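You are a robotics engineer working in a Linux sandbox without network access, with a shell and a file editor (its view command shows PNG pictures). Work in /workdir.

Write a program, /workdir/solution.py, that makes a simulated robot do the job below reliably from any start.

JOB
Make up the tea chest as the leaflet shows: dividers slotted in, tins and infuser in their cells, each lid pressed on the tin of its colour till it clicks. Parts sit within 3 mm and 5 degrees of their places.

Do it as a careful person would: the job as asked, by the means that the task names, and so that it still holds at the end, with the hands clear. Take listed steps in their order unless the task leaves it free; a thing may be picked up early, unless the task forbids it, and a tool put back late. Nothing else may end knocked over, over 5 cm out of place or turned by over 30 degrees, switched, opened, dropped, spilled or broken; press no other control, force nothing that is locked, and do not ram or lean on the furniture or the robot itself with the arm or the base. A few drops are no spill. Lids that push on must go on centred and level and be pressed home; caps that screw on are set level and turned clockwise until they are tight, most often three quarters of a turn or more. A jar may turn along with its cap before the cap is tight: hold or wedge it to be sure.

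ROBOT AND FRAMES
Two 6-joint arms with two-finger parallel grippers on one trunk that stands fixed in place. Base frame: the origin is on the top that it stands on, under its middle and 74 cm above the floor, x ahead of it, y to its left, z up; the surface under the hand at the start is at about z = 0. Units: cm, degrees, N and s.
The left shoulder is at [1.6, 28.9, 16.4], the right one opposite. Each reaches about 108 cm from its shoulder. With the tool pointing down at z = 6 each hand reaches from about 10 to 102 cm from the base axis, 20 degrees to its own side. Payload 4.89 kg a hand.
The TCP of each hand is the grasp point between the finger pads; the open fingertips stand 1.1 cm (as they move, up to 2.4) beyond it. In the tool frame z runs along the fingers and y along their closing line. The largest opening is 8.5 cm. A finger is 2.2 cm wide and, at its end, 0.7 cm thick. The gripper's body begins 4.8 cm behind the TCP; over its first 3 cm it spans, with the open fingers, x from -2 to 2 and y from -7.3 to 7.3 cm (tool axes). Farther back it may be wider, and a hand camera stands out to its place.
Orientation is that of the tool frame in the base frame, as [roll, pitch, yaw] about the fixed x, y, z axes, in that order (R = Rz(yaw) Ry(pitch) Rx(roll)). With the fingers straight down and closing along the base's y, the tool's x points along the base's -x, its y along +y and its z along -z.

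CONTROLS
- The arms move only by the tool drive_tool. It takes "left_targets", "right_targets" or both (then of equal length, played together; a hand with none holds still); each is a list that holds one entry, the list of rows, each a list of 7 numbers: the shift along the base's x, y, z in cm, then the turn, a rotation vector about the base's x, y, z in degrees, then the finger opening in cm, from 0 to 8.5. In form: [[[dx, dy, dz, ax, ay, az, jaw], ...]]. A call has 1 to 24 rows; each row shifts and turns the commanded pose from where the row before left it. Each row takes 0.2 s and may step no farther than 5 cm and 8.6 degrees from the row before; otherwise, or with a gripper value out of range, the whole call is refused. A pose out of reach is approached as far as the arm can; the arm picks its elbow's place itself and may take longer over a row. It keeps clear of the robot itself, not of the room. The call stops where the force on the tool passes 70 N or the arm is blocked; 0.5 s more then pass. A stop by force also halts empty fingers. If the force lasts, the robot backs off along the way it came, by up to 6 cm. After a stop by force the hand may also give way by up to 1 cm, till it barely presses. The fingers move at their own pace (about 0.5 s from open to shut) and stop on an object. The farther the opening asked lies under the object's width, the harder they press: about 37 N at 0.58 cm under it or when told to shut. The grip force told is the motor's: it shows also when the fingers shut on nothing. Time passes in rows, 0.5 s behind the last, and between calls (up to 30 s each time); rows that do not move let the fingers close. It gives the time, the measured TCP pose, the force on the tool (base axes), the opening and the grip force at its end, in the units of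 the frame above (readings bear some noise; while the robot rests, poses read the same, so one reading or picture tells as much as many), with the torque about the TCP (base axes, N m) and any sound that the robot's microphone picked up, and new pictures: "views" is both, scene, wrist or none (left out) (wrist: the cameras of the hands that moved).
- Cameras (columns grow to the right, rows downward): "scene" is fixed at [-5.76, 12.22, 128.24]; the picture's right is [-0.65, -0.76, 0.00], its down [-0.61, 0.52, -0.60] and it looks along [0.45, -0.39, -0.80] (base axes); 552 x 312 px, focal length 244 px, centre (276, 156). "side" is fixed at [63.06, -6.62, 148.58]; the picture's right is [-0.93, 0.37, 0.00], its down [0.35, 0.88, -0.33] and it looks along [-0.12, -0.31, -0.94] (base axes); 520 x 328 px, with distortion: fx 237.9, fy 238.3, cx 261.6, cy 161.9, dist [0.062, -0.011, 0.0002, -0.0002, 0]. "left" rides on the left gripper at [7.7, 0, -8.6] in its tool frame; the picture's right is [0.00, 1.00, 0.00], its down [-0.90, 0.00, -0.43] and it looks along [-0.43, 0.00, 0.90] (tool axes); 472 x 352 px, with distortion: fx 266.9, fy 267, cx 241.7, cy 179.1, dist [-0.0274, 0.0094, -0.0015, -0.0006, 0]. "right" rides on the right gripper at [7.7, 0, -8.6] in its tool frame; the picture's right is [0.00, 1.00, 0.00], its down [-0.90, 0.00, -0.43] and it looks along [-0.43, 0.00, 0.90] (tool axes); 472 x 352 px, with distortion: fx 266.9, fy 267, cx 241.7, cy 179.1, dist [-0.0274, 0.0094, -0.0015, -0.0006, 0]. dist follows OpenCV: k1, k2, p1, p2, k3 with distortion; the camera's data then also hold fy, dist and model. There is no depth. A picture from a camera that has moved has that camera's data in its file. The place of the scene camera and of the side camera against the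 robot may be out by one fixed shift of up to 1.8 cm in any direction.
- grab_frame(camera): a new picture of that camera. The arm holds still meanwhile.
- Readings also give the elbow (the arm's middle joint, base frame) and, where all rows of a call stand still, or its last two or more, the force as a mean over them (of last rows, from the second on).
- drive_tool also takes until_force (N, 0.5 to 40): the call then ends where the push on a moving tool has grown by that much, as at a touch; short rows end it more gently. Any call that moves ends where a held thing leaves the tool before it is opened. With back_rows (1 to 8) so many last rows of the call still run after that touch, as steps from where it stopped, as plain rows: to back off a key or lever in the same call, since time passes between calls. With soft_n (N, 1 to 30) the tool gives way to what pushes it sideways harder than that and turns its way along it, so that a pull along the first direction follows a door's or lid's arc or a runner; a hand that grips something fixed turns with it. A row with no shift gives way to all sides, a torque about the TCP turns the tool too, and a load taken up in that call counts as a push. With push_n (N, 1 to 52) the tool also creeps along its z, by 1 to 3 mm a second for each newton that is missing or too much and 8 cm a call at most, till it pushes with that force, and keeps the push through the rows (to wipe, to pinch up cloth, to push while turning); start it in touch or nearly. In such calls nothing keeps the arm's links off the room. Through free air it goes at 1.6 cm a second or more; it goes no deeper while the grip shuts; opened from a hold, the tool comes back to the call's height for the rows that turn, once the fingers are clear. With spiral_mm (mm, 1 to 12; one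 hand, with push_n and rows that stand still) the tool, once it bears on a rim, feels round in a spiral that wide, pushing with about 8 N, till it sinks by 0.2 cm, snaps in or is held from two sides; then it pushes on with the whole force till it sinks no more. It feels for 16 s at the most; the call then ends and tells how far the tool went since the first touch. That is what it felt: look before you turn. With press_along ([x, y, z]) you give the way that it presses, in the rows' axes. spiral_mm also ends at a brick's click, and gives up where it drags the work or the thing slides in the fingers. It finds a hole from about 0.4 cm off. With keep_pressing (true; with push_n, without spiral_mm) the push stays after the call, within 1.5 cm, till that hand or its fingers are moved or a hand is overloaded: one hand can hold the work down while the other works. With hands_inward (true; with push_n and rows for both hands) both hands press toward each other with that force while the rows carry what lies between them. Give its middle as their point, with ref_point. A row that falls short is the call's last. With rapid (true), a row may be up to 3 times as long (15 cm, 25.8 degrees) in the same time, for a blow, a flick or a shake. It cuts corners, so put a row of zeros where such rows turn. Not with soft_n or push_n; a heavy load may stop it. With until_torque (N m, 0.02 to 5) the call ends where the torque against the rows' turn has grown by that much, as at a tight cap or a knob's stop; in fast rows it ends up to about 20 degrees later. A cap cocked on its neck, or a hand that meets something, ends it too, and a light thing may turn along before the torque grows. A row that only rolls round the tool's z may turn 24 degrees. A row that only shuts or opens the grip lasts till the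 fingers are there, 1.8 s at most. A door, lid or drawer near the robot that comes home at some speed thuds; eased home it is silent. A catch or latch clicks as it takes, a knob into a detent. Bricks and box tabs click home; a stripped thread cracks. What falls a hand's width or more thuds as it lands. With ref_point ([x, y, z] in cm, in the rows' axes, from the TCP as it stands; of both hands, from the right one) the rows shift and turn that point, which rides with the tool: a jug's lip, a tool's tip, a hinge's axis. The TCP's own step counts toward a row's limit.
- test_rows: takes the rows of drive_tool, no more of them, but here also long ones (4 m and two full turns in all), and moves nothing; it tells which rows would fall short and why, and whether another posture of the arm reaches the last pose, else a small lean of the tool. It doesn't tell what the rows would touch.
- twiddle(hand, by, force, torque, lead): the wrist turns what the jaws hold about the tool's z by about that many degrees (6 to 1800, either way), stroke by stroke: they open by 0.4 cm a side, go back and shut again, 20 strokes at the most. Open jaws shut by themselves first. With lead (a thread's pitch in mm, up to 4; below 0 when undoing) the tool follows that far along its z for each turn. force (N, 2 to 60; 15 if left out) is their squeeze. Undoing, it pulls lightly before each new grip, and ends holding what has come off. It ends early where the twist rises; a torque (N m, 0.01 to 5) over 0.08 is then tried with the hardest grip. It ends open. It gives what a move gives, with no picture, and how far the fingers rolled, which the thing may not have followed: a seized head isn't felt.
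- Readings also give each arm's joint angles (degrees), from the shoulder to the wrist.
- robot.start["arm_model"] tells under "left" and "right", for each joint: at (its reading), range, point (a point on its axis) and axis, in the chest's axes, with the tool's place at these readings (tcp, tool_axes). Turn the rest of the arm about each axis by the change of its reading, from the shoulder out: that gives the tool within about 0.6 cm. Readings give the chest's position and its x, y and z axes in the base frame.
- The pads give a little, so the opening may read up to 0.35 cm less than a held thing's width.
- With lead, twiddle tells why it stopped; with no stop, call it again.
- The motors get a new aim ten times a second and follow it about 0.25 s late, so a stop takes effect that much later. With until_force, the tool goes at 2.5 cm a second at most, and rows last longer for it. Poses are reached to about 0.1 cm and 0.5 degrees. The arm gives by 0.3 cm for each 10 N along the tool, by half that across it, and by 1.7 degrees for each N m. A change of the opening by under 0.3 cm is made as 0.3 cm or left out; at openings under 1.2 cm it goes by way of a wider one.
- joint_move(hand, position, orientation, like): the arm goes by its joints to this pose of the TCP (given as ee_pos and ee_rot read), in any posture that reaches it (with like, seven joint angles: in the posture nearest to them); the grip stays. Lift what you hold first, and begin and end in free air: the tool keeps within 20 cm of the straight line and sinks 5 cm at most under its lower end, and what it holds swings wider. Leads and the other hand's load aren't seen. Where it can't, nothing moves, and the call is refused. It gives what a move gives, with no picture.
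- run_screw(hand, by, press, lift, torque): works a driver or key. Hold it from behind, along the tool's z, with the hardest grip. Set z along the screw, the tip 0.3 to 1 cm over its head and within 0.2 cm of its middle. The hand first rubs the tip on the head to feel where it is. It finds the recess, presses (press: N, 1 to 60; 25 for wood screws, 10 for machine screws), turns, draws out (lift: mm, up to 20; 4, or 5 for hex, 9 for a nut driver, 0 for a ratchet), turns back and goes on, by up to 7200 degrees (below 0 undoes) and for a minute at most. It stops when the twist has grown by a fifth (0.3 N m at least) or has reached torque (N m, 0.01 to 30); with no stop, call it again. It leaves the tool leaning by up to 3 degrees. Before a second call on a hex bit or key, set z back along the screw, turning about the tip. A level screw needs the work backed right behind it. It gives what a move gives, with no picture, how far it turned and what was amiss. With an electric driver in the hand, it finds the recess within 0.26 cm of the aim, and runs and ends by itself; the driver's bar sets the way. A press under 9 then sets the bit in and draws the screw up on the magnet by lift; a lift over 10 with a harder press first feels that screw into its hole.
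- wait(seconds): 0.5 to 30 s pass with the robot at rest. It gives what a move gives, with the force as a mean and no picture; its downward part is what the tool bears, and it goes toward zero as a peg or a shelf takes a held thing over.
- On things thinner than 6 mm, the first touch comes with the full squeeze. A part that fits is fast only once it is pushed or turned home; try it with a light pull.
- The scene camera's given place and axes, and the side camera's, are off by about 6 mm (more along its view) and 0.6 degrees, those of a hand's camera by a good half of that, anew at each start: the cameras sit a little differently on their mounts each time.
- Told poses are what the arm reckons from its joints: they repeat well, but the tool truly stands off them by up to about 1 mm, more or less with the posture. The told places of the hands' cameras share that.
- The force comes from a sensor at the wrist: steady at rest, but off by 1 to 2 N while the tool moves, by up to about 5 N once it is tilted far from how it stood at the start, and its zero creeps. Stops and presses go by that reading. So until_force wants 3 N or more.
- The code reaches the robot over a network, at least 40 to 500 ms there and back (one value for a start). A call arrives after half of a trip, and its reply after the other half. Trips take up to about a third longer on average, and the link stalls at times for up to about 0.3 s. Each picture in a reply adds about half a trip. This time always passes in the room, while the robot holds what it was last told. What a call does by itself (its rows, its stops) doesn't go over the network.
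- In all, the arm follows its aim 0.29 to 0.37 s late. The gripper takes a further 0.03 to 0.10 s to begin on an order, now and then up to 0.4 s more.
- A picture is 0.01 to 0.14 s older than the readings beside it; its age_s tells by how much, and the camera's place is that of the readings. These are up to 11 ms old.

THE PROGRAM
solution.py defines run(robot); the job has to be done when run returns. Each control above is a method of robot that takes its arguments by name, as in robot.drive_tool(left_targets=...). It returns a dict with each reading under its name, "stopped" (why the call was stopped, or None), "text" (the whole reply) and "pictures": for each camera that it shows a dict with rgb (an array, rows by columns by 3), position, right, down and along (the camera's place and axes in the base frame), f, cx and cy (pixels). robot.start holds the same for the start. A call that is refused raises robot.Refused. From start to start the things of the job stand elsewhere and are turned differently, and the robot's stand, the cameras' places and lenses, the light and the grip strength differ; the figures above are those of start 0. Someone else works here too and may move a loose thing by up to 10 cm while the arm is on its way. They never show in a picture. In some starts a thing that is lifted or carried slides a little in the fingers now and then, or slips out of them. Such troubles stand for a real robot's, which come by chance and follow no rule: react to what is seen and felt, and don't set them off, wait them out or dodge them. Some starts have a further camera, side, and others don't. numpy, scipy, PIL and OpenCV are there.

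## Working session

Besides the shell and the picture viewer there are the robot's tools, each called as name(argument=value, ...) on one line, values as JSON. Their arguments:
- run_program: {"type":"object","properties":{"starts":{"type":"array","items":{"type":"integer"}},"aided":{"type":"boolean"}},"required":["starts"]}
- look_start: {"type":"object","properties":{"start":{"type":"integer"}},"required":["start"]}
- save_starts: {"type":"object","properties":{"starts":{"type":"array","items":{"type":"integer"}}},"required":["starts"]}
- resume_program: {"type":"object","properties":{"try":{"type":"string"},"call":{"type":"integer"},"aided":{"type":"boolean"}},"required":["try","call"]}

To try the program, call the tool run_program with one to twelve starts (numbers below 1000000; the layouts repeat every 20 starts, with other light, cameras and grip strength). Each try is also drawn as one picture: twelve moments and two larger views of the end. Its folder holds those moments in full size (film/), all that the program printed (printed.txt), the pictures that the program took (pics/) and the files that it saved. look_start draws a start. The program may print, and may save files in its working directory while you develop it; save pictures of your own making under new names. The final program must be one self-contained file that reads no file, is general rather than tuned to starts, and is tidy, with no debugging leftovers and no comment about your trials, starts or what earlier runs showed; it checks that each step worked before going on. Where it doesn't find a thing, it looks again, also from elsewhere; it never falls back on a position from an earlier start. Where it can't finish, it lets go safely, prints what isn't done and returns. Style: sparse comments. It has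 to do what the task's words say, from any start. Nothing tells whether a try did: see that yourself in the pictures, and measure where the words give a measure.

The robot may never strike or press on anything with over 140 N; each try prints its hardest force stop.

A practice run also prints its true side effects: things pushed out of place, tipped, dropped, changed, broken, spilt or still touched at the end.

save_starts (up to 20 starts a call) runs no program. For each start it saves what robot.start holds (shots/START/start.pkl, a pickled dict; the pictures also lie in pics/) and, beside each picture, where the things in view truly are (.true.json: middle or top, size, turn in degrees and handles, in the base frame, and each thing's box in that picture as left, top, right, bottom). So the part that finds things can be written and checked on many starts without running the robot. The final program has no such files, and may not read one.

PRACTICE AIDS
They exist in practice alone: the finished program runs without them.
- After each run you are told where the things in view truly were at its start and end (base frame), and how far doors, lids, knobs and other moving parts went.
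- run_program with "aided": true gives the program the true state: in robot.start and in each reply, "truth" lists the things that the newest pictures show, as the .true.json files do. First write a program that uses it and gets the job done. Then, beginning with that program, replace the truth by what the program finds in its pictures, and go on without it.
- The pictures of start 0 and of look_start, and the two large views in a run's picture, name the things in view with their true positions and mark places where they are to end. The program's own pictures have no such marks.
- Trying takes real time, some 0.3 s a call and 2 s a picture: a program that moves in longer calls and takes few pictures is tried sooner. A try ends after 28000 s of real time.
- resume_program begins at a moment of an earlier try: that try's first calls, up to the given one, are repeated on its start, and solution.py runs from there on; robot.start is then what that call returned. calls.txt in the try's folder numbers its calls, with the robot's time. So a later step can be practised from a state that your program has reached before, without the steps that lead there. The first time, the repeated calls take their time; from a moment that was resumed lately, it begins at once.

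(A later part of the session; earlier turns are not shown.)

```bash
cd /workdir; cat src/b_shapes.py src/d_detect.py
```

```text
# Shapes: each has its origin in the middle of its underside, z up.

def block(x0, x1, y0, y1, z0, z1):
    return np.vstack([np.eye(3), -np.eye(3)]), np.array([x1, y1, z1, -x0, -y0, -z0], float)


def drum(r, z0, z1):
    a = np.radians(np.arange(0, 360, 15))
    sides = np.c_[np.cos(a), np.sin(a), 0 * a]
    return np.vstack([sides, [0, 0, 1], [0, 0, -1]]), np.r_[np.full(len(a), r * 0.991), z1, -z0]


def crosses(solid, points, eye, grow):
    """Which lines of sight from the points to the eye pass through the solid."""
    A, b = solid
    room, rate = b + grow - points @ A.T, (eye - points) @ A.T
    t = room / np.where(np.abs(rate) < 1e-9, 1e-9, rate)
    first = np.where(rate <= -1e-9, t, 0).max(1)
    last = np.where(rate > -1e-9, t, 1).min(1)
    return first < last


def line(a, b, weight=1.0, trim=0.12, step=0.25):
    """Edge samples, one per row: point, tangent, weight."""
    a, b = np.array(a, float), np.array(b, float)
    length, t = norm(b - a), unit(b - a)
    n = max(2, int((length - 2 * trim) / step) + 1)
    s = np.linspace(trim, length - trim, n)[:, None]
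    return np.c_[a + s * t, np.tile(t, (n, 1)), np.full(n, weight)]


def path(corners, z, closed=False, **kw):
    ends = list(corners) + list(corners[:1] if closed else [])
    return np.vstack([line((*a, z), (*b, z), **kw) for a, b in zip(ends, ends[1:])])


def rectangle(hx, hy, z, **kw):
    return path([(hx, hy), (-hx, hy), (-hx, -hy), (hx, -hy)], z, True, **kw)


def ring(r, z, weight=1.0, n=60):
    a = np.linspace(0, 2 * np.pi, n, endpoint=False)
    return np.c_[r * np.cos(a), r * np.sin(a), np.full(n, z), -np.sin(a), np.cos(a), 0 * a, np.full(n, weight)]


def rounded(edges, radius, eye, middle, side=1):
    """Outline of round edges whose cores are given, on the side away from the middle."""
    P = edges[:, :3]
    out = unit(np.cross(edges[:, 3:6], P - eye))
    out *= side * np.sign(((P - middle) * out).sum(1))[:, None]
    return np.c_[P + radius * out, edges[:, 3:]]


def flanks(r, z0, z1, eye, weight=1.0):
    far = norm(eye[:2])
    if far < 1.2 * r:
        return np.zeros((0, 7))
    angles = math.atan2(eye[1], eye[0]) + np.array([-1, 1]) * math.acos(r / far)
    return np.vstack([line((r * math.cos(a), r * math.sin(a), z0), (r * math.cos(a), r * math.sin(a), z1), weight)
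                      for a in angles])


QUADRANTS = ((1, 1), (-1, 1), (-1, -1), (1, -1))
PITCH, FLOOR, RIM, WALL = 6.1, 0.8, 4.8, 6.3


class Shape:
    """half, period: half sizes and symmetry; face, levels: height of its clearest outline, and what it may stand on.

    holds: fingertips' x and z and the tool's lean. depth: how far it sinks into its place.
    """
    depth, hover, aside, tolerance, push, pace = 4, 9.4, 0, 0.05, 10, 0.2
    levels, sunk, contrast, slack, squeeze, slanted_holds = (2, 0), -1, None, 0.3, 0.8, []


class Chest(Shape):
    half, period = np.array([9.8, 6.75, RIM / 2]), 180
    inner, groove = (8.9, 5.85), 0.3
    face, levels = RIM, (0,)

    def __init__(self):
        (X, Y, _), (x, y) = self.half, self.inner
        self.solids = [block(-X, X, -Y, Y, 0, FLOOR), block(x, X, -Y, Y, 0, RIM), block(-X, -x, -Y, Y, 0, RIM),
                       block(-X, X, y, Y, 0, RIM), block(-X, X, -Y, -y, 0, RIM)]

    def edges(self, eye):
        (X, Y, _), (x, y), w, c = self.half, self.inner, self.groove, PITCH / 2
        rows = [rectangle(X, Y, RIM)]
        for sx, sy in QUADRANTS:
            rows += [path([(sx * x, sy * w), (sx * x, sy * y), (sx * (c + w), sy * y)], RIM, trim=0.25),
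                     line((sx * (c - w), sy * y, RIM), (0, sy * y, RIM), trim=0.2),
                     line((sx * X, sy * Y, 0.3), (sx * X, sy * Y, RIM), 0.5, trim=0.3)]
        return np.vstack(rows)


class Divider(Shape):
    period, face, levels, sunk, contrast = 180, 4, (0.8, 0, 2), 2.25, 0.9
    hover, tolerance, push = 5.5, 0.025, 12

    def __init__(self, length, notches):
        self.half, self.notches = np.array([length / 2, 0.25, 2.0]), notches
        self.solids = [block(-length / 2, length / 2, -0.25, 0.25, 0, 4)]
        self.holds = [(-0.9, 2.0, 19)] if notches else [(-2.3, 1.9, lean) for lean in (0, 12, 22)]
        self.pale = line((-length / 2, 0, 4), (length / 2, 0, 4), trim=0.6)[:, :3]
        self.dark = np.vstack([self.pale + (0, y, 0) for y in (-0.8, 0.8)])

    def edges(self, eye):
        X, Y, _ = self.half
        stops = [-X] + [c + s * 0.4 for c in self.notches for s in (-1, 1)] + [X]
        rows = [line((a, y, 4), (b, y, 4), trim=0.2) for a, b in zip(stops[::2], stops[1::2]) for y in (-Y, Y)]
        rows += [line((x, -Y, z), (x, Y, z), 3.0, trim=0.18, step=0.06) for x in (-X, X) for z in (0.05, 4)]
        rows += [line((sx * X, sy * Y, 0), (sx * X, sy * Y, 4), 0.5, trim=0.3) for sx, sy in QUADRANTS]
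        return np.vstack(rows)


class Flat(Shape):
    """A divider that lies on its face, its top edge towards +y; standing: the divider's own frame in this one."""
    period, face, levels, contrast = 180, 0.5, (0, 2, RIM), 1.25
    standing = pose(0, -2, 0.25, roll=-90)

    def __init__(self, divider):
        X = divider.half[0]
        self.half, self.solids = np.array([X, 2, 0.25]), [block(-X, X, -2, 2, 0, 0.5)]
        self.holds = [(X - 1.5, 0.08, 0), (X - 1.5, 0.3, 12)]
        notches = [(x, 1) for x in divider.notches] or [(0, -1)]
        self.dark = np.array([(x, side * y, 0.4) for x, side in notches for y in (0.4, 0.8, 1.2, 1.6)])
        self.pale = np.vstack([self.dark + (x, 0, 0) for x in (-1, 1)])

    def edges(self, eye):
        return rectangle(*self.half[:2], self.face)


class Tin(Shape):
    half, period = np.array([2.65, 2.65, 3.75]), 90
    shoulder, corner, neck, bead = 6.5, 0.25, 1.7, 0.08
    face, seat, paint = 6.3, 6.65, rectangle(2.2, 2.2, 6.5)[:, :3]
    holds = [(0, 4.5, 0), (-0.2, 4.65, 10), (-0.4, 4.8, 20), (-0.5, 4.9, 28)]
    slanted_holds = [(-0.4, 3.6, 50), (-0.6, 3.8, 62), (0.4, 3.6, -42)]

    def __init__(self):
        h = self.half[0] - 0.08
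        self.solids = [block(-h, h, -h, h, 0.08, self.shoulder - 0.08), drum(self.neck, 0, 7.3)]

    def edges(self, eye):
        size = np.array([self.half[0], self.half[1], self.shoulder / 2])
        centre, core, box = size * [0, 0, 1], size - self.corner, []
        for a, b in itertools.combinations(np.vstack([np.eye(3), -np.eye(3)]), 2):
            if a @ b == 0 and (a @ (eye - centre) > abs(a @ size)) != (b @ (eye - centre) > abs(b @ size)):
                middle, along = centre + (a + b) * core, np.cross(a, b) * core
                box.append(line(middle - along, middle + along, 0.4 if (a + b)[2] < 0 else 1, trim=0.3))
        box = rounded(np.vstack(box), self.corner, eye, centre)
        mouth = ring(self.neck, 7.5 - self.bead, 0.5)
        middle = np.array([0, 0, 7.5 - self.bead])
        return np.vstack([box, rounded(mouth, self.bead, eye, middle), rounded(mouth, self.bead, eye, middle, -1)])


class Lid(Shape):
    half, period = np.array([2.05, 2.05, 0.75]), None
    corner, brim = 0.06, 1.42
    face, paint = 1.36, ring(1.5, 1.5)[:, :3]
    depth, hover, aside, tolerance, push, pace = 0.85, 3.2, 4.5, 0.03, 4, 0.07
    holds = [(0, 0.4, 0), (0, 0.5, 10), (0.1, 0.6, 18), (0.2, 0.65, 25), (0.2, 0.75, 30)]

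    def __init__(self):
        self.solids = [drum(self.half[0] - 0.03, 0.03, self.brim - 0.03)]

    def edges(self, eye):
        R, r = self.half[0], self.corner
        rims = np.vstack([ring(R - r, self.brim - r), ring(R - r, r)])
        return np.vstack([rounded(rims, r, eye, np.array([0, 0, self.brim / 2])), flanks(R, r, self.brim - r, eye)])


class Infuser(Shape):
    half, period = np.array([2.65, 2.65, 3.5]), None
    body, mouth, collar, bead = 2.5, 2.35, 5.7, 0.09
    face, paint = 6.9, ring(1.8, 6.9)[:, :3]
    holds = [(0, 5.8, 0), (0, 5.9, 10), (0, 6.0, 20), (0, 6.1, 28)]
    slanted_holds = [(-0.3, 3.2, 50), (-0.4, 3.4, 62), (0.3, 3.2, -42)]
    slack, squeeze = 0.19, 0.35

    def __init__(self):
        self.solids = [drum(self.body, 0, 6.8)]

    def edges(self, eye):
        r, middle = self.bead, np.array([0, 0, 7 - self.bead])
        outer, inner = ring(self.half[0] - r, 7 - r), ring(self.mouth + r, 7 - r)
        return np.vstack([rounded(outer, r, eye, middle), rounded(inner, r, eye, middle, -1), ring(2.6, self.collar),
                          ring(self.body, 0, 0.5), flanks(self.body, 0.2, self.collar, eye)])


class Lying(Shape):
    """The plan of a shape that has fallen on its side; stances: its poses in that plan; foot: its lowest paint."""
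    period = 180

    def __init__(self, shape):
        r, _, h = shape.half
        self.half, self.face = np.array([h, r, r]), 2 * r - 0.2 if shape.period else r
        self.paint = rectangle(h - 1.5, r - 1.3, self.face)[:, :3]
        self.foot = np.array([(-r, y, z) for y in (-1.2, 0, 1.2) for z in (0.45, 0.7, 1.6)])
        self.stances = [pose(yaw=yaw) @ pose(-h, 0, r, 0, 90) for yaw in (0, 180)]

    def edges(self, eye):
        return rectangle(*self.half[:2], self.face)


GRID = 0.125
HUES = dict(red=2, yellow=46, green=125, blue=218, purple=292)


def likeness(rgb, colour):
    """How well pixels suit a colour, from 0 to 1."""
    hue, saturation, _ = np.moveaxis(cv2.cvtColor(np.maximum(rgb, 1).astype(np.float32), cv2.COLOR_RGB2HSV), -1, 0)
    if colour == 'grey':
        return np.clip((0.55 - saturation) / 0.2, 0, 1)
    width, least = {'yellow': (11, 0.45), 'red': (14, 0.2)}.get(colour, (50, 0.1))
    return np.exp(-(wrap(hue - HUES[colour]) / width) ** 4) * np.clip((saturation - least) / 0.15, 0, 1)


def plan_view(views, z, low, high, colour):
    """Lay the pictures onto the level z: edge directions (as doubled angles) and likeness to the colour."""
    x, y = np.meshgrid(*(np.arange(a, b, GRID) for a, b in zip(low, high)))
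    points = np.stack([x, y, np.full(x.shape, z)], -1)
    edges, tint, count = np.zeros(x.shape, np.complex64), *np.zeros((2, *x.shape), np.float32)
    for view in views:
        uv = view.project(points)
        steep = unit(view.camera[:3, 3] - points)[..., 2] ** 4
        image, valid = lookup(view.rgb, uv), (lookup(view.room, uv) > 3) * steep
        light = cv2.GaussianBlur(image.mean(-1), (0, 0), 3) + 40
        slope = cv2.Sobel(image, -1, 1, 0) + 1j * cv2.Sobel(image, -1, 0, 1)
        g = (slope ** 2).sum(-1) / light ** 2
        edges += valid * g / (np.abs(g) + 0.15)
        tint += valid * (likeness(image, colour) if colour else 1)
        count += valid
    return edges / np.maximum(count, 0.2), tint / np.maximum(count, 0.2)


def stamp(points, values, size):
    image = np.zeros(size, np.complex64)
    np.add.at(image, tuple(np.round(-points[:, 1::-1] / GRID).astype(int).T), values)
    return fft.fft2(image)


def candidates(views, shape, colour, level, low, high, others, count=3):
    """Likely poses of a shape that stands on this level, within a rectangle and clear of the other things."""
    margin = norm(shape.half[:2]) + 1
    low, high = np.array(low) - margin, np.array(high) + margin
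    edges, tint = plan_view(views, level + shape.face, low, high, colour)
    size = tuple(fft.next_fast_len(n) for n in edges.shape)
    edges_ft, tint_ft = fft.fft2(edges, size), fft.fft2(tint, size)
    rows = shape.edges(np.array([0, 0, 1e3]))
    rows = rows[np.abs(rows[:, 2] - shape.face) < 0.15]
    best, angle = np.zeros(size), np.zeros(size)
    for yaw in np.arange(0, shape.period, 16 / margin) if shape.period else [0.0]:
        turn = pose(yaw=yaw)
        t = apply(turn, rows[:, 3:6])
        match = -(t[:, 0] - 1j * t[:, 1]) ** 2 * rows[:, 6] / rows[:, 6].sum()
        score = fft.ifft2(edges_ft * stamp(apply(turn, rows[:, :3]), match, size)).real
        if colour:
            paint = apply(turn, shape.paint)
            score *= fft.ifft2(tint_ft * stamp(paint, 1 / len(paint), size)).real
        best, angle = np.maximum(best, score), np.where(score > best, yaw, angle)
    for other, T in others:
        corners = apply(T, [(*(other.half[:2] + 0.5) * q, 0) for q in QUADRANTS])[:, :2]
        cv2.fillConvexPoly(best, np.round((corners - low) / GRID).astype(np.int32), 0)
    m, out = int(margin / GRID), []
    best, angle = (a[m:edges.shape[0] - m, m:edges.shape[1] - m] for a in (best, angle))
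    while len(out) < count and best.max() > 0.1:
        i, j = np.unravel_index(best.argmax(), best.shape)
        out.append(pose(*low + (np.array([j, i]) + m) * GRID, level, angle[i, j]))
        cv2.circle(best, (int(j), int(i)), int(2 / GRID), 0, -1)
    return out


def colours(views, points):
    spots = [(view, view.project(points)) for view in views]
    return np.vstack([lookup(view.rgb, uv)[lookup(view.room, uv) > 2] for view, uv in spots])


def tinted(views, shape, T, colour):
    """The share of a thing's top that shows its colour; a divider must be paler than its sides or its notches."""
    if colour:
        paint = colours(views, apply(T, shape.paint if upright(T) else Lying(shape).foot))
        return len(paint) and likeness(paint[None], colour).mean()
    if shape.contrast:
        pale, dark = (colours(views, apply(T, points)).mean(1) for points in (shape.pale, shape.dark))
        return len(pale) and len(dark) and np.median(pale) > shape.contrast * np.median(dark)
    return 1


def plate_sides(views, shape, T, others):
    """How much brighter the middle of the chest's wall is than its ends, on the -y and on the +y side."""
    x, z = (a.ravel() for a in np.meshgrid(np.arange(-7.5, 7.6, 0.5), (1.9, 2.4, 2.9)))
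    out = []
    for side in (-1, 1):
        P, ratios = apply(T, np.c_[x, np.full(len(x), side * (shape.half[1] + 0.05)), z]), []
        for view in views:
            uv = view.project(P)
            clear = (lookup(view.room, uv) > 2) & ~view.hidden(P, others)
            light = lookup(view.rgb, uv)[:, :2].sum(1)
            middle, ends = light[clear & (np.abs(x) < 2.6)], light[clear & (np.abs(x) > 4.6)]
            facing = side * T[:3, 1] @ unit(view.camera[:3, 3] - P.mean(0))
            if facing > 0.17 and min(len(middle), len(ends)) > 8:
                ratios.append(np.median(middle) / np.median(ends))
        out.append(float(np.median(ratios)) if ratios else None)
    return out
```

```bash
cd /workdir; cat runs/035_start54/printed.txt; grep -n "PICK\|HAND_OVER\|LEVEL\|PUT\|PRINT" runs/035_start54/log.txt; awk '/^PICK long/{p=1} p' runs/035_start54/log.txt | grep -v " test " | cut -c1-230 | head -90
```

```text
201:PICK long divider
227:HAND_OVER long divider
242:LEVEL long divider
278:PUT long divider
308:PICK short divider
333:PUT short divider
PICK long divider
  #58 t546 r 24 [ 6.31 -8.11 -8.89]  -> [ 42.89 -17.72   9.94  24.4   10.3   -0.1 ] w 6.51 g 0.1 F [0.4, -0.4, 1.2] M [0.05, 0.05, 0.02]  
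  #59 t548 r 6 [ 1.1  -1.41 -1.55]  -> [ 43.97 -19.14   8.4    1.4   12.1   -0.  ] w 6.51 g 0.1 F [-0.1, -0.2, 1.4] M [0.01, -0.06, 0.03]  
  #60 t549 r 1 [ 0.14 -0.04 -0.43] {'until_force': 8} -> [ 44.12 -19.18   8.     1.5   12.2   -0.  ] w 6.47 g 0.1 F [0.2, -0.7, 1.5] M [0.07, -0.02, 0.01]  
  #61 t551 r 2 [0. 0. 0.] {'views': 'wrist'} -> [ 44.13 -19.19   8.     1.5   12.1   -0.  ] w 6.47 g 0.2 F [0.2, -0.4, 1.8] M [0.03, -0.03, 0.01]  
  view 16
    fit Flat [16]  [  36.02  -19.37   -0.   -178.75    0.      0.  ] d [ 0.02 -0.02 -0.01  0.    0.    0.14] share 0.87 seen 119
    fit Flat [16]  [  36.02  -19.37   -0.   -178.76    0.      0.  ] d [ 0.02 -0.02 -0.01  0.    0.    0.13] share 0.87 seen 119
    fit Flat [16]  [  36.02  -19.37   -0.   -178.75    0.      0.  ] d [-0.23 -0.02 -0.01  0.    0.    0.14] share 0.87 seen 119
    fit Flat [16]  [  36.02  -19.37   -0.   -178.74    0.      0.  ] d [-0.11 -0.23 -0.01  0.    0.    0.14] share 0.87 seen 119
    fit Flat [16]  [  36.02  -19.37   -0.   -178.74    0.      0.  ] d [ 0.14 -0.23 -0.01  0.    0.    0.14] share 0.87 seen 119
    fit Flat [16]  [  36.02  -19.37   -0.   -178.75    0.      0.  ] d [ 0.27 -0.02 -0.01  0.    0.    0.14] share 0.87 seen 119
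    fit Flat [16]  [  36.02  -19.37   -0.   -178.75    0.      0.  ] d [ 0.14  0.2  -0.01  0.    0.    0.14] share 0.87 seen 119
    fit Flat [16]  [  36.02  -19.37   -0.   -178.75    0.      0.  ] d [-0.11  0.2  -0.01  0.    0.    0.14] share 0.87 seen 119
  #62 t553 r 5 [ 0.02  0.   -0.51]  -> [ 44.14 -19.17   7.47   1.5   12.1   -0.  ] w 5.38 g 0.1 F [-0.4, -0.8, 1.0] M [0.1, -0.08, 0.0]  
  #63 t556 r 10 [ 0.03 -0.02 -4.99] {'until_force': 6} -> [ 44.19 -19.17   2.42   1.4   12.2    0.  ] w 5.38 g 0.1 F [-0.1, -0.3, 1.6] M [0.02, -0.06, 0.03]  
  #64 t558 r 3 [0. 0. 0.]  -> [ 44.19 -19.17   2.43   1.4   12.1    0.  ] w 4.02 g 32.3 F [-0.4, -0.3, 1.8] M [0.03, -0.08, 0.02]  
  #65 t559 r 2 [0. 0. 0.] {'views': 'wrist'} -> [ 44.19 -19.17   2.43   1.4   12.1    0.  ] w 4.02 g 32.0 F [-0.3, -0.5, 1.7] M [0.05, -0.06, 0.02]  
  view 17 ('truth-belief', array([-0.02,  0.07,  0.05]), 'tilt', 90, [0.0, 0.5])
    fit Flat [17]  [  36.02  -19.36   -0.   -178.6    -0.     -0.  ] d [-0.    0.01 -0.   -0.    0.    0.  ] share 0.75 seen 78
    fit Flat [17]  [  36.08  -19.34   -0.16 -178.6    -0.      0.  ] d [ 0.06  0.02 -0.15  0.   -0.    0.  ] share 0.92 seen 80
    fit Flat [17]  [  36.08  -19.34   -0.16 -178.6    -0.      0.  ] d [ 0.06  0.02 -0.15  0.   -0.    0.  ] share 0.92 seen 80
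    APPARENT long divider held [-0.09  0.02  0.14  0.92]
  #66 t561 r 4 [0.  0.  1.6] {'until_force': 14} -> [ 44.18 -19.17   4.06   1.4   12.1    0.  ] w 4.02 g 32.4 F [-0.2, -1.0, 0.8] M [0.13, -0.09, -0.03]  
    TILTED {'name': 'long divider', 'centre': [36.0, -19.3, 1.9], 'size': [18.4, 0.5, 4.0], 'yaw': 1.0, 'tilt': 90, 'foot_top_z': [1.6, 2.1]}
HAND_OVER long divider
  #67 t565 r 13 [ 0.    0.   26.91]  -> [ 44.14 -19.16  30.95   1.5   12.1    0.  ] w 4.02 g 32.0 F [0.2, -0.5, 0.7] M [0.05, -0.02, -0.01]  
    TILTED {'name': 'long divider', 'centre': [35.9, -19.3, 28.7], 'size': [18.4, 0.5, 4.0], 'yaw': 1.0, 'tilt': 90, 'foot_top_z': [28.5, 29.0]}
  #70 t571 r 24 [-11.    17.76   0.69]  -> [ 33.16  -1.46  31.64  96.7    8.3  -41.4 ] w 4.02 g 32.0 F [0.7, -0.4, -1.4] M [0.09, -0.01, 0.1]  
    TILTED {'name': 'long divider', 'centre': [36.6, -9.0, 29.8], 'size': [18.4, 0.5, 4.0], 'yaw': 105.0, 'tilt': 49, 'foot_top_z': [28.2, 31.5]}
  #71 t574 r 10 [-3.83  6.18  0.24]  -> [ 29.27   4.68  31.86 130.1    6.9  -55.7 ] w 4.02 g 31.7 F [2.8, -0.3, -2.1] M [0.21, 0.06, 0.21]  
    TILTED {'name': 'long divider', 'centre': [36.7, 0.8, 30.6], 'size': [18.4, 0.5, 4.0], 'yaw': 140.0, 'tilt': 35, 'foot_top_z': [28.8, 32.4]}
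  #72 t579 l 21 [  5.62 -46.66  11.87]  -> [ 41.6    3.49  37.97 -50.9   15.5  -36.2 ] w 3.04 g 0.0 F [-1.2, -0.5, -0.6] M [0.01, -0.08, -0.02]  
  #73 t583 l 15 [-4.14 -1.51 -5.45] {'until_force': 8} -> [ 37.42   1.94  32.64 -50.9   15.4  -36.2 ] w 3.04 g 0.1 F [-1.0, -0.6, -0.4] M [0.04, -0.08, -0.02]  
  #74 t585 l 3 [0. 0. 0.]  -> [ 37.42   1.94  32.64 -51.    15.4  -36.3 ] w 0.51 g 29.7 F [-0.9, -0.4, -0.4] M [0.01, -0.13, -0.05]  
    TILTED {'name': 'long divider', 'centre': [36.6, 0.8, 30.6], 'size': [18.4, 0.5, 4.0], 'yaw': 140.0, 'tilt': 35, 'foot_top_z': [28.8, 32.4]}
  #75 t587 r 3 [0. 0. 0.]  -> [ 29.27   4.67  31.87 130.     6.9  -55.7 ] w 5.5 g 0.1 F [3.0, -0.1, -2.0] M [0.2, 0.05, 0.22]  
  #76 t589 r 7 [-4.73 -3.35  3.92]  -> [ 24.59   1.33  35.78 130.     6.9  -55.7 ] w 5.5 g 0.1 F [3.2, 0.0, -2.0] M [0.18, 0.12, 0.2]  
LEVEL long divider
  #77 t595 r 24 [  7.   -31.46   0.88]  -> [ 31.61 -30.18  36.69  50.3    2.8  -21.6 ] w 5.5 g 0.0 F [-0.8, -0.5, 0.5] M [0.08, -0.08, 0.09]  
  #78 t600 r 21 [  4.42 -19.87 -10.66]  -> [ 36.1  -50.06  26.09  -0.2    0.     0.1 ] w 5.5 g 0.1 F [0.3, -0.5, 0.8] M [0.07, 0.05, 0.03]  
  #80 t606 l 20 [ -4.01 -10.42 -17.14]  -> [33.31 -8.38 15.42  7.5  18.8   0.2 ] w 0.47 g 30.4 F [-0.1, -0.4, -0.1] M [0.04, -0.01, -0.01]  
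  #81 t607 l 4 [ 0.11 -0.06 -1.69] {'until_force': 8} -> [33.43 -8.5  13.72  7.5  18.8   0.2 ] w 0.47 g 30.1 F [-0.4, -0.7, -0.3] M [0.1, -0.03, -0.01]  
  #82 t609 l 2 [0. 0. 0.] {'views': 'wrist'} -> [33.43 -8.49 13.74  7.5  18.8   0.2 ] w 0.47 g 30.4 F [-0.5, -0.6, -0.3] M [0.07, -0.05, -0.01]  
  view 18 ('truth-belief', array([ 0.01, -0.1 , -0.  ]), 'tilt', 0, [9.3, 13.3])
    fit Chest [18]  [  33.54   -8.34   -0.01 -172.37    0.      0.  ] d [-0.09  0.04  0.02  0.    0.   -0.  ] share 0.90 seen 274
    fit Chest [18]  [  33.54   -8.34   -0.01 -172.36    0.      0.  ] d [-0.09  0.04  0.02  0.    0.   -0.  ] share 0.90 seen 274
    fit Chest [18]  [  33.82   -8.3    -0.01 -172.38    0.      0.  ] d [-0.06  0.08  0.02  0.    0.   -0.02] share 0.68 seen 272
    fit Chest [18]  [  33.54   -8.34   -0.01 -172.37    0.      0.  ] d [-0.22 -0.17  0.02  0.    0.   -0.  ] share 0.90 seen 274
    fit Chest [18]  [  33.54   -8.34   -0.01 -172.37    0.      0.  ] d [ 0.03 -0.17  0.02  0.    0.   -0.  ] share 0.90 seen 274
    fit Chest [18]  [  33.54   -8.34   -0.01 -172.37    0.      0.  ] d [ 0.16  0.04  0.02  0.    0.   -0.  ] share 0.90 seen 274
    fit Chest [18]  [  33.54   -8.34   -0.01 -172.36    0.      0.  ] d [0.03 0.26 0.02 0.   0.   0.  ] share 0.90 seen 274
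    fit Chest [18]  [  33.54   -8.34   -0.01 -172.36    0.      0.  ] d [-0.22  0.26  0.02  0.    0.   -0.  ] share 0.90 seen 274
  #83 t612 l 11 [ 0.75 -6.2   1.65]  -> [ 34.17 -14.67  15.37   7.5   18.8    0.2 ] w 0.47 g 30.1 F [-0.3, -0.3, -0.7] M [0.03, 0.01, -0.03]  
  #84 t615 l 8 [ 0.03  0.   -3.64] {'until_force': 8} -> [ 34.18 -14.7   11.82   8.    18.8    0.2 ] w 0.47 g 30.0 F [-0.4, -0.7, 0.1] M [0.09, -0.08, -0.02]  
  #85 t618 l 18 [ 0.   0.  -4.5] {'until_force': 20} -> [ 34.22 -14.74   9.21   8.    18.9    0.2 ] w 0.47 g 30.1 F [0.0, -0.4, 1.0] M [0.06, 0.01, -0.04] stopped in row 16 (left hand): the force on the tool changed by as much as 
  #86 t620 l 5 [0. 0. 1.]  -> [ 34.2  -14.67  10.18   8.    18.8    0.2 ] w 0.47 g 30.6 F [-0.2, -0.7, -0.8] M [0.06, -0.01, -0.06]  
  #87 t622 l 2 [0. 0. 0.] {'views': 'wrist'} -> [ 34.2  -14.67  10.17   8.    18.8    0.2 ] w 0.47 g 30.3 F [-0.2, -0.9, -1.1] M [0.1, 0.0, -0.06]  
  view 19 ('truth-belief', array([-0.06, -0.02,  0.05]), 'tilt', 0, [5.7, 9.8])
    fit Divider [19]  [ 34.29 -14.63   5.75   7.96  -0.1    0.  ] d [-0.07 -0.05 -0.    0.    0.   -0.  ] share 0.96 seen 56
    fit Divider [19]  [ 34.29 -14.63   5.75   7.96  -0.1    0.  ] d [-0.07 -0.05 -0.    0.    0.   -0.  ] share 0.96 seen 56
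    fit Divider [19]  [ 33.78 -14.7    5.75   7.96  -0.1    0.  ] d [ 0.02 -0.04  0.    0.    0.   -0.  ] share 0.77 seen 60
    fit Divider [19]  [ 33.94 -14.68   5.75   7.96  -0.1    0.  ] d [ 0.03 -0.04  0.    0.    0.   -0.  ] share 0.77 seen 60
    fit Divider [19]  [ 34.09 -14.66   5.75   7.96  -0.1    0.  ] d [ 0.03 -0.04  0.    0.    0.   -0.  ] share 0.80 seen 58
    fit Divider [19]  [ 34.29 -14.63   5.75   7.96  -0.1    0.  ] d [ 0.08 -0.03  0.    0.    0.   -0.  ] share 0.96 seen 56
    fit Divider [19]  [ 34.29 -14.63   5.75   7.96  -0.1    0.  ] d [-0.07 -0.05 -0.    0.    0.   -0.  ] share 0.96 seen 56
    fit Divider [19]  [ 34.57 -14.59   5.75   7.96  -0.1    0.  ] d [ 0.06 -0.04  0.    0.    0.   -0.  ] share 0.80 seen 55
    fit Divider [19]  [ 34.65 -14.58   5.75   7.96  -0.1    0.  ] d [-0.01 -0.05 -0.    0.    0.   -0.  ] share 0.80 seen 55
    fit Divider [19]  [ 34.82 -14.56   5.75   7.96  -0.1    0.  ] d [ 0.01 -0.04  0.    0.    0.   -0.  ] share 0.79 seen 55
    fit Divider [19]  [ 35.01 -14.53   5.75   7.96  -0.1    0.  ] d [ 0.06 -0.04  0.    0.    0.   -0.  ] share 0.78 seen 55
    fit Divider [19]  [ 34.29 -14.63   5.75   7.96  -0.1    0.  ] d [-0.  0.  0.  0.  0. -0.] share 0.96 seen 56
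    fit Divider [19]  [ 34.29 -14.63   5.75   7.96  -0.1    0.  ] d [-0.  0.  0.  0.  0. -0.] share 0.96 seen 56
    APPARENT long divider held [0.   0.   0.   0.96]
PUT long divider
  #89 t626 l 12 [-0.76  6.32  5.18]  -> [33.45 -8.38 15.36  7.5  18.8   0.2 ] w 0.47 g 29.9 F [0.3, -0.9, -0.4] M [0.13, 0.02, -0.06]  
  #90 t629 l 10 [-0.    0.   -4.65] {'until_force': 8} -> [33.42 -8.4  10.65  7.5  18.9   0.2 ] w 0.47 g 30.6 F [0.0, -0.7, -0.1] M [0.09, 0.0, -0.04]  
  #91 t630 l 2 [0. 0. 0.] {'views': 'wrist'} -> [33.42 -8.4  10.65  7.5  18.9   0.2 ] w 0.47 g 30.2 F [0.1, -0.5, -0.1] M [0.07, 0.02, -0.03]  
  view 20 ('truth-belief', array([ 0.09, -0.04,  0.07]), 'tilt', 0, [6.2, 10.3])
    fit Chest [20]  [  33.53   -8.36   -0.   -172.42    0.      0.  ] d [-0.   -0.02  0.01  0.    0.   -0.06] share 0.92 seen 264
    fit Chest [20]  [  33.53   -8.36   -0.   -172.42    0.      0.  ] d [-0.   -0.02  0.01  0.    0.   -0.06] share 0.92 seen 264
    fit Chest [20]  [  33.53   -8.36   -0.   -172.42    0.      0.  ] d [-0.26 -0.02  0.01  0.    0.   -0.05] share 0.92 seen 263
    fit Chest [20]  [  33.53   -8.36   -0.   -172.42    0.      0.  ] d [-0.13 -0.24  0.01  0.    0.   -0.05] share 0.92 seen 264
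    fit Chest [20]  [  33.53   -8.36   -0.   -172.42    0.      0.  ] d [ 0.12 -0.24  0.01  0.    0.   -0.05] share 0.92 seen 264
    fit Chest [20]  [  33.32   -8.39   -0.   -172.43    0.      0.  ] d [ 0.03 -0.05  0.01  0.    0.   -0.07] share 0.63 seen 267
    fit Chest [20]  [  33.53   -8.36   -0.   -172.42    0.      0.  ] d [ 0.12  0.2   0.01  0.    0.   -0.05] share 0.92 seen 264
    fit Chest [20]  [  33.53   -8.36   -0.   -172.42    0.      0.  ] d [-0.13  0.2   0.01  0.    0.   -0.05] share 0.92 seen 264
    fit Divider [20]  [33.51 -8.37  6.23  7.46  0.   -0.  ] d [-0. -0.  0.  0.  0. -0.] share 0.91 seen 56
    fit Divider [20]  [33.51 -8.37  6.23  7.46  0.   -0.  ] d [-0. -0.  0.  0.  0. -0.] share 0.91 seen 56
    APPARENT long divider held [-0.   -0.    0.    0.91]
  #92 t632 l 5 [-0.01 -0.02  0.01]  -> [33.42 -8.4  10.65  7.5  18.9   0.2 ] w 0.47 g 30.1 F [0.0, -0.7, -0.2] M [0.08, 0.01, -0.03]  
```

View /workdir/runs/035_start54/film.png

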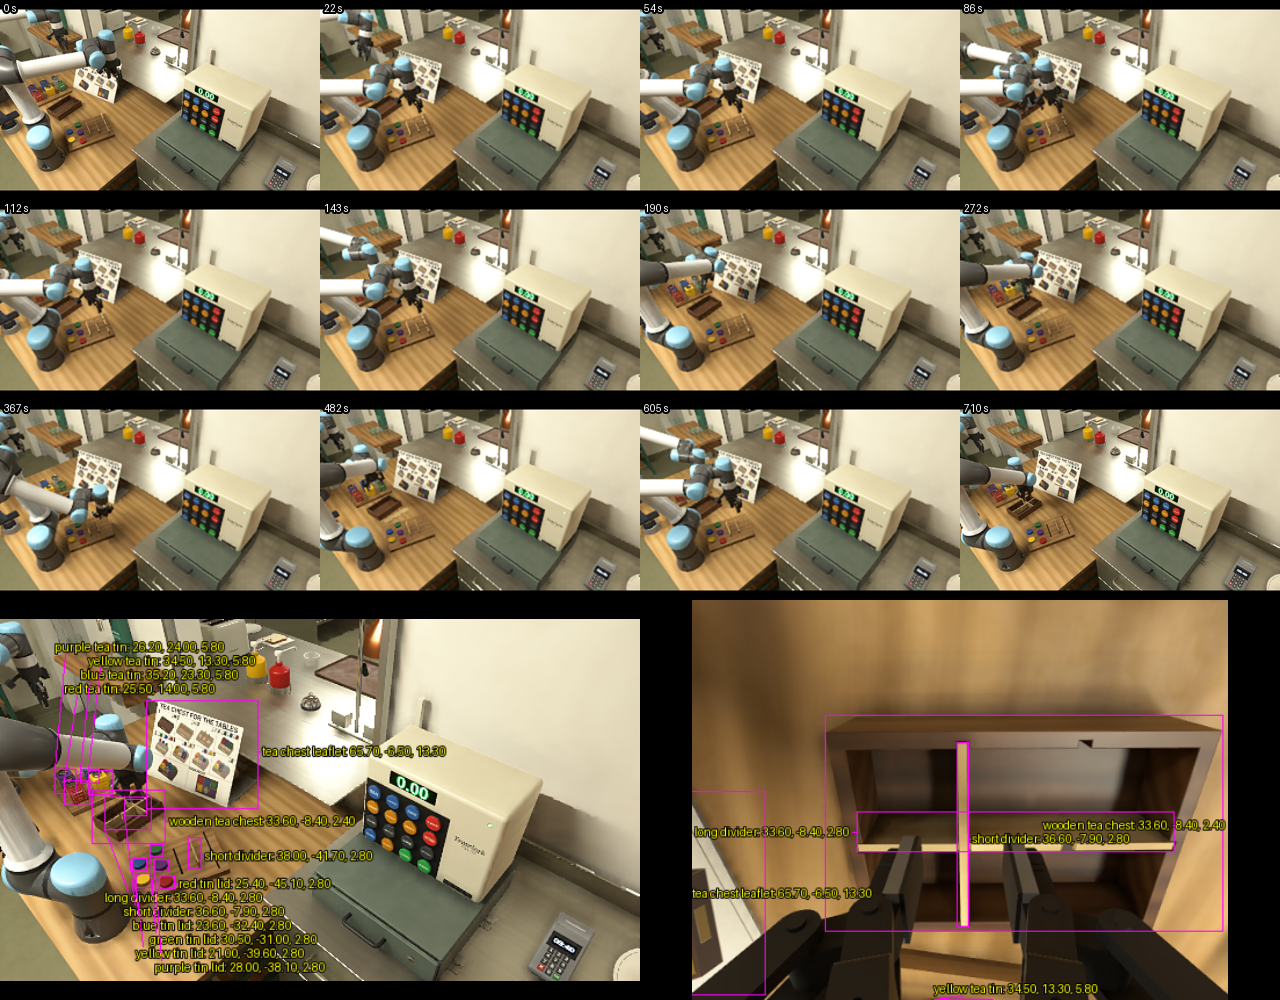

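```bash
cd /workdir; cat rb.py; cat runs/034_start50/printed.txt; grep -n "^PICK\|^PUT\|PRINT\|^  view" runs/034_start50/log.txt | head -60; ls runs | grep -v "^00\|^01" | tr '\n' ' '; cat runs/035_start54/calls.txt | tail -5
```

```text
"""rb.py RUN VIEW 'python statements' : solution.py that restores the beliefs at that view and then runs the statements."""
import sys,pickle,glob,numpy as np
run,idx,body=sys.argv[1],int(sys.argv[2]),sys.argv[3]
o=pickle.load(open(f'runs/{run}/views.pkl','rb'))
mounts={x['arm']:x['mount'].tolist() for x in o[:idx+1]}
world=[(n,T.tolist(),c) for n,T,c in o[idx]['world']]
first=next(x['world'] for x in o if all(w[1] is not None for w in x['world']))
stands=[T.tolist() for n,T,c in first]
st=int(run.split('start')[1])%20
am=pickle.load(open(f'shots/{st}/start.pkl','rb'))['arm_model']
am={k:{'point':[list(map(float,am[k]['point'][0]))]} for k in ('left','right')}
src=''.join(open(f).read() for f in sorted(glob.glob('src/[a-z]_*.py')))
src+=f'''
def _run(robot):
    robot.start = dict(robot.start, arm_model={am})
    job = Job(robot)
    left, right = job.arms
    for a in job.arms:
        a.mount = np.array({mounts}[a.name]); a.jaw = a.width
    named = {{t.name: t for t in job.things + job.arms}}
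    for t, (n, T, c), S in zip(job.things, {world}, {stands}):
        t.carrier = named.get(c); t.pose = np.array(T); t.done = c is not None and not t.held; t.origin = t.stand = np.array(S)
    job.front = 48
'''+''.join('    '+l+'\n' for l in body.split('\n'))
open('solution.py','w').write(src)
short divider: it slid in the fingers
short divider: it did not go in
short divider: it did not go in
short divider: it did not go in
The tea chest is made up.
7:  view 0
11:  view 1
15:  view 2
20:  view 3
24:  view 4
28:  view 5
39:  view 6
43:  view 7
47:  view 8
51:  view 9
55:  view 10
68:  view 11
72:  view 12
76:  view 13
80:  view 14
84:  view 15
187:PICK long divider
192:  view 16
205:  view 17 ('truth-belief', array([ 0.02,  0.07, -0.  ]), 'tilt', 0, [0.8, 4.8])
211:PUT long divider
216:  view 18 ('truth-belief', array([ 0.02, -0.04, -0.03]), 'tilt', 0, [6.1, 10.1])
238:  view 19
242:PICK short divider
246:  view 20
259:  view 21 ('truth-belief', array([0.01, 0.01, 0.01]), 'tilt', 0, [0.8, 4.8])
265:PUT short divider
273:  view 22 ('truth-belief', array([ 0.06, -0.03, -0.26]), 'tilt', 5, [5.5, 10.4])
285:PRINT short divider: it slid in the fingers
295:  view 23 ('truth-belief', array([ 0.06, -0.01, -0.5 ]), 'tilt', 7, [8.1, 13.6])
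309:  view 24 ('truth-belief', array([-0.03, -0.02,  0.07]), 'tilt', 0, [5.8, 9.8])
324:PUT short divider
329:  view 25 ('truth-belief', array([ 0.02, -0.02,  0.04]), 'tilt', 0, [6.3, 10.3])
352:PRINT short divider: it did not go in
360:  view 26 ('truth-belief', array([-0.05, -0.02,  0.12]), 'tilt', 0, [9.3, 13.4])
373:  view 27 ('truth-belief', array([-0.08, -0.04,  0.1 ]), 'tilt', 0, [5.8, 9.8])
388:PUT short divider
393:  view 28 ('truth-belief', array([-0.  , -0.04,  0.07]), 'tilt', 0, [6.3, 10.3])
411:PRINT short divider: it did not go in
419:  view 29 ('truth-belief', array([ 0.01, -0.06,  0.11]), 'tilt', 0, [9.4, 13.4])
432:  view 30 ('truth-belief', array([-0.02, -0.06,  0.09]), 'tilt', 0, [5.8, 9.8])
447:PUT short divider
452:  view 31 ('truth-belief', array([ 0.01, -0.02,  0.05]), 'tilt', 0, [6.3, 10.3])
474:PRINT short divider: it did not go in
483:  view 32
487:  view 33
500:  view 34 ('truth-belief', array([ 0.05, -0.05, -0.18]), 'tilt', 4, [8.6, 13.5])
514:  view 35 ('truth-belief', array([-0.06, -0.05,  0.07]), 'tilt', 0, [5.8, 9.8])
529:PUT short divider
534:  view 36 ('truth-belief', array([-0.05, -0.  ,  0.08]), 'tilt', 0, [6.3, 10.3])
558:  view 37
562:PICK short divider
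567:  view 38
580:  view 39 ('truth-belief', array([-0.06,  0.04,  0.01]), 'tilt', 0, [0.8, 4.8])
586:PUT short divider
592:  view 40 ('truth-belief', array([-0.02, -0.02, -0.01]), 'tilt', 0, [6.3, 10.4])
614:  view 41
618:PICK red tin
623:  view 42
636:  view 43 ('truth-belief', array([ 0.02, -0.03,  0.04]), 'tilt', 0, [2.0, 9.5])
642:PUT red tin
020_start3 021_start3 022_start3 023_start11 023_start12 023_start13 023_start14 023_start16 023_start2 024_start13 025_start13 026_start13 027_start13 028_start13 029_start13 030_start13 031_start17 031_start18 031_start19 031_start23 031_start24 031_start25 031_start29 031_start35 032_start40 032_start41 032_start42 032_start43 032_start44 032_start45 032_start46 032_start47 032_start48 032_start49 033_start50 033_start51 033_start52 033_start53 033_start54 033_start55 033_start56 033_start57 033_start58 033_start59 034_start50 035_start54 263 699.6 s drive_tool
264 704.7 s drive_tool
265 706.3 s drive_tool
266 708.4 s drive_tool
267 710.0 s drive_tool
```

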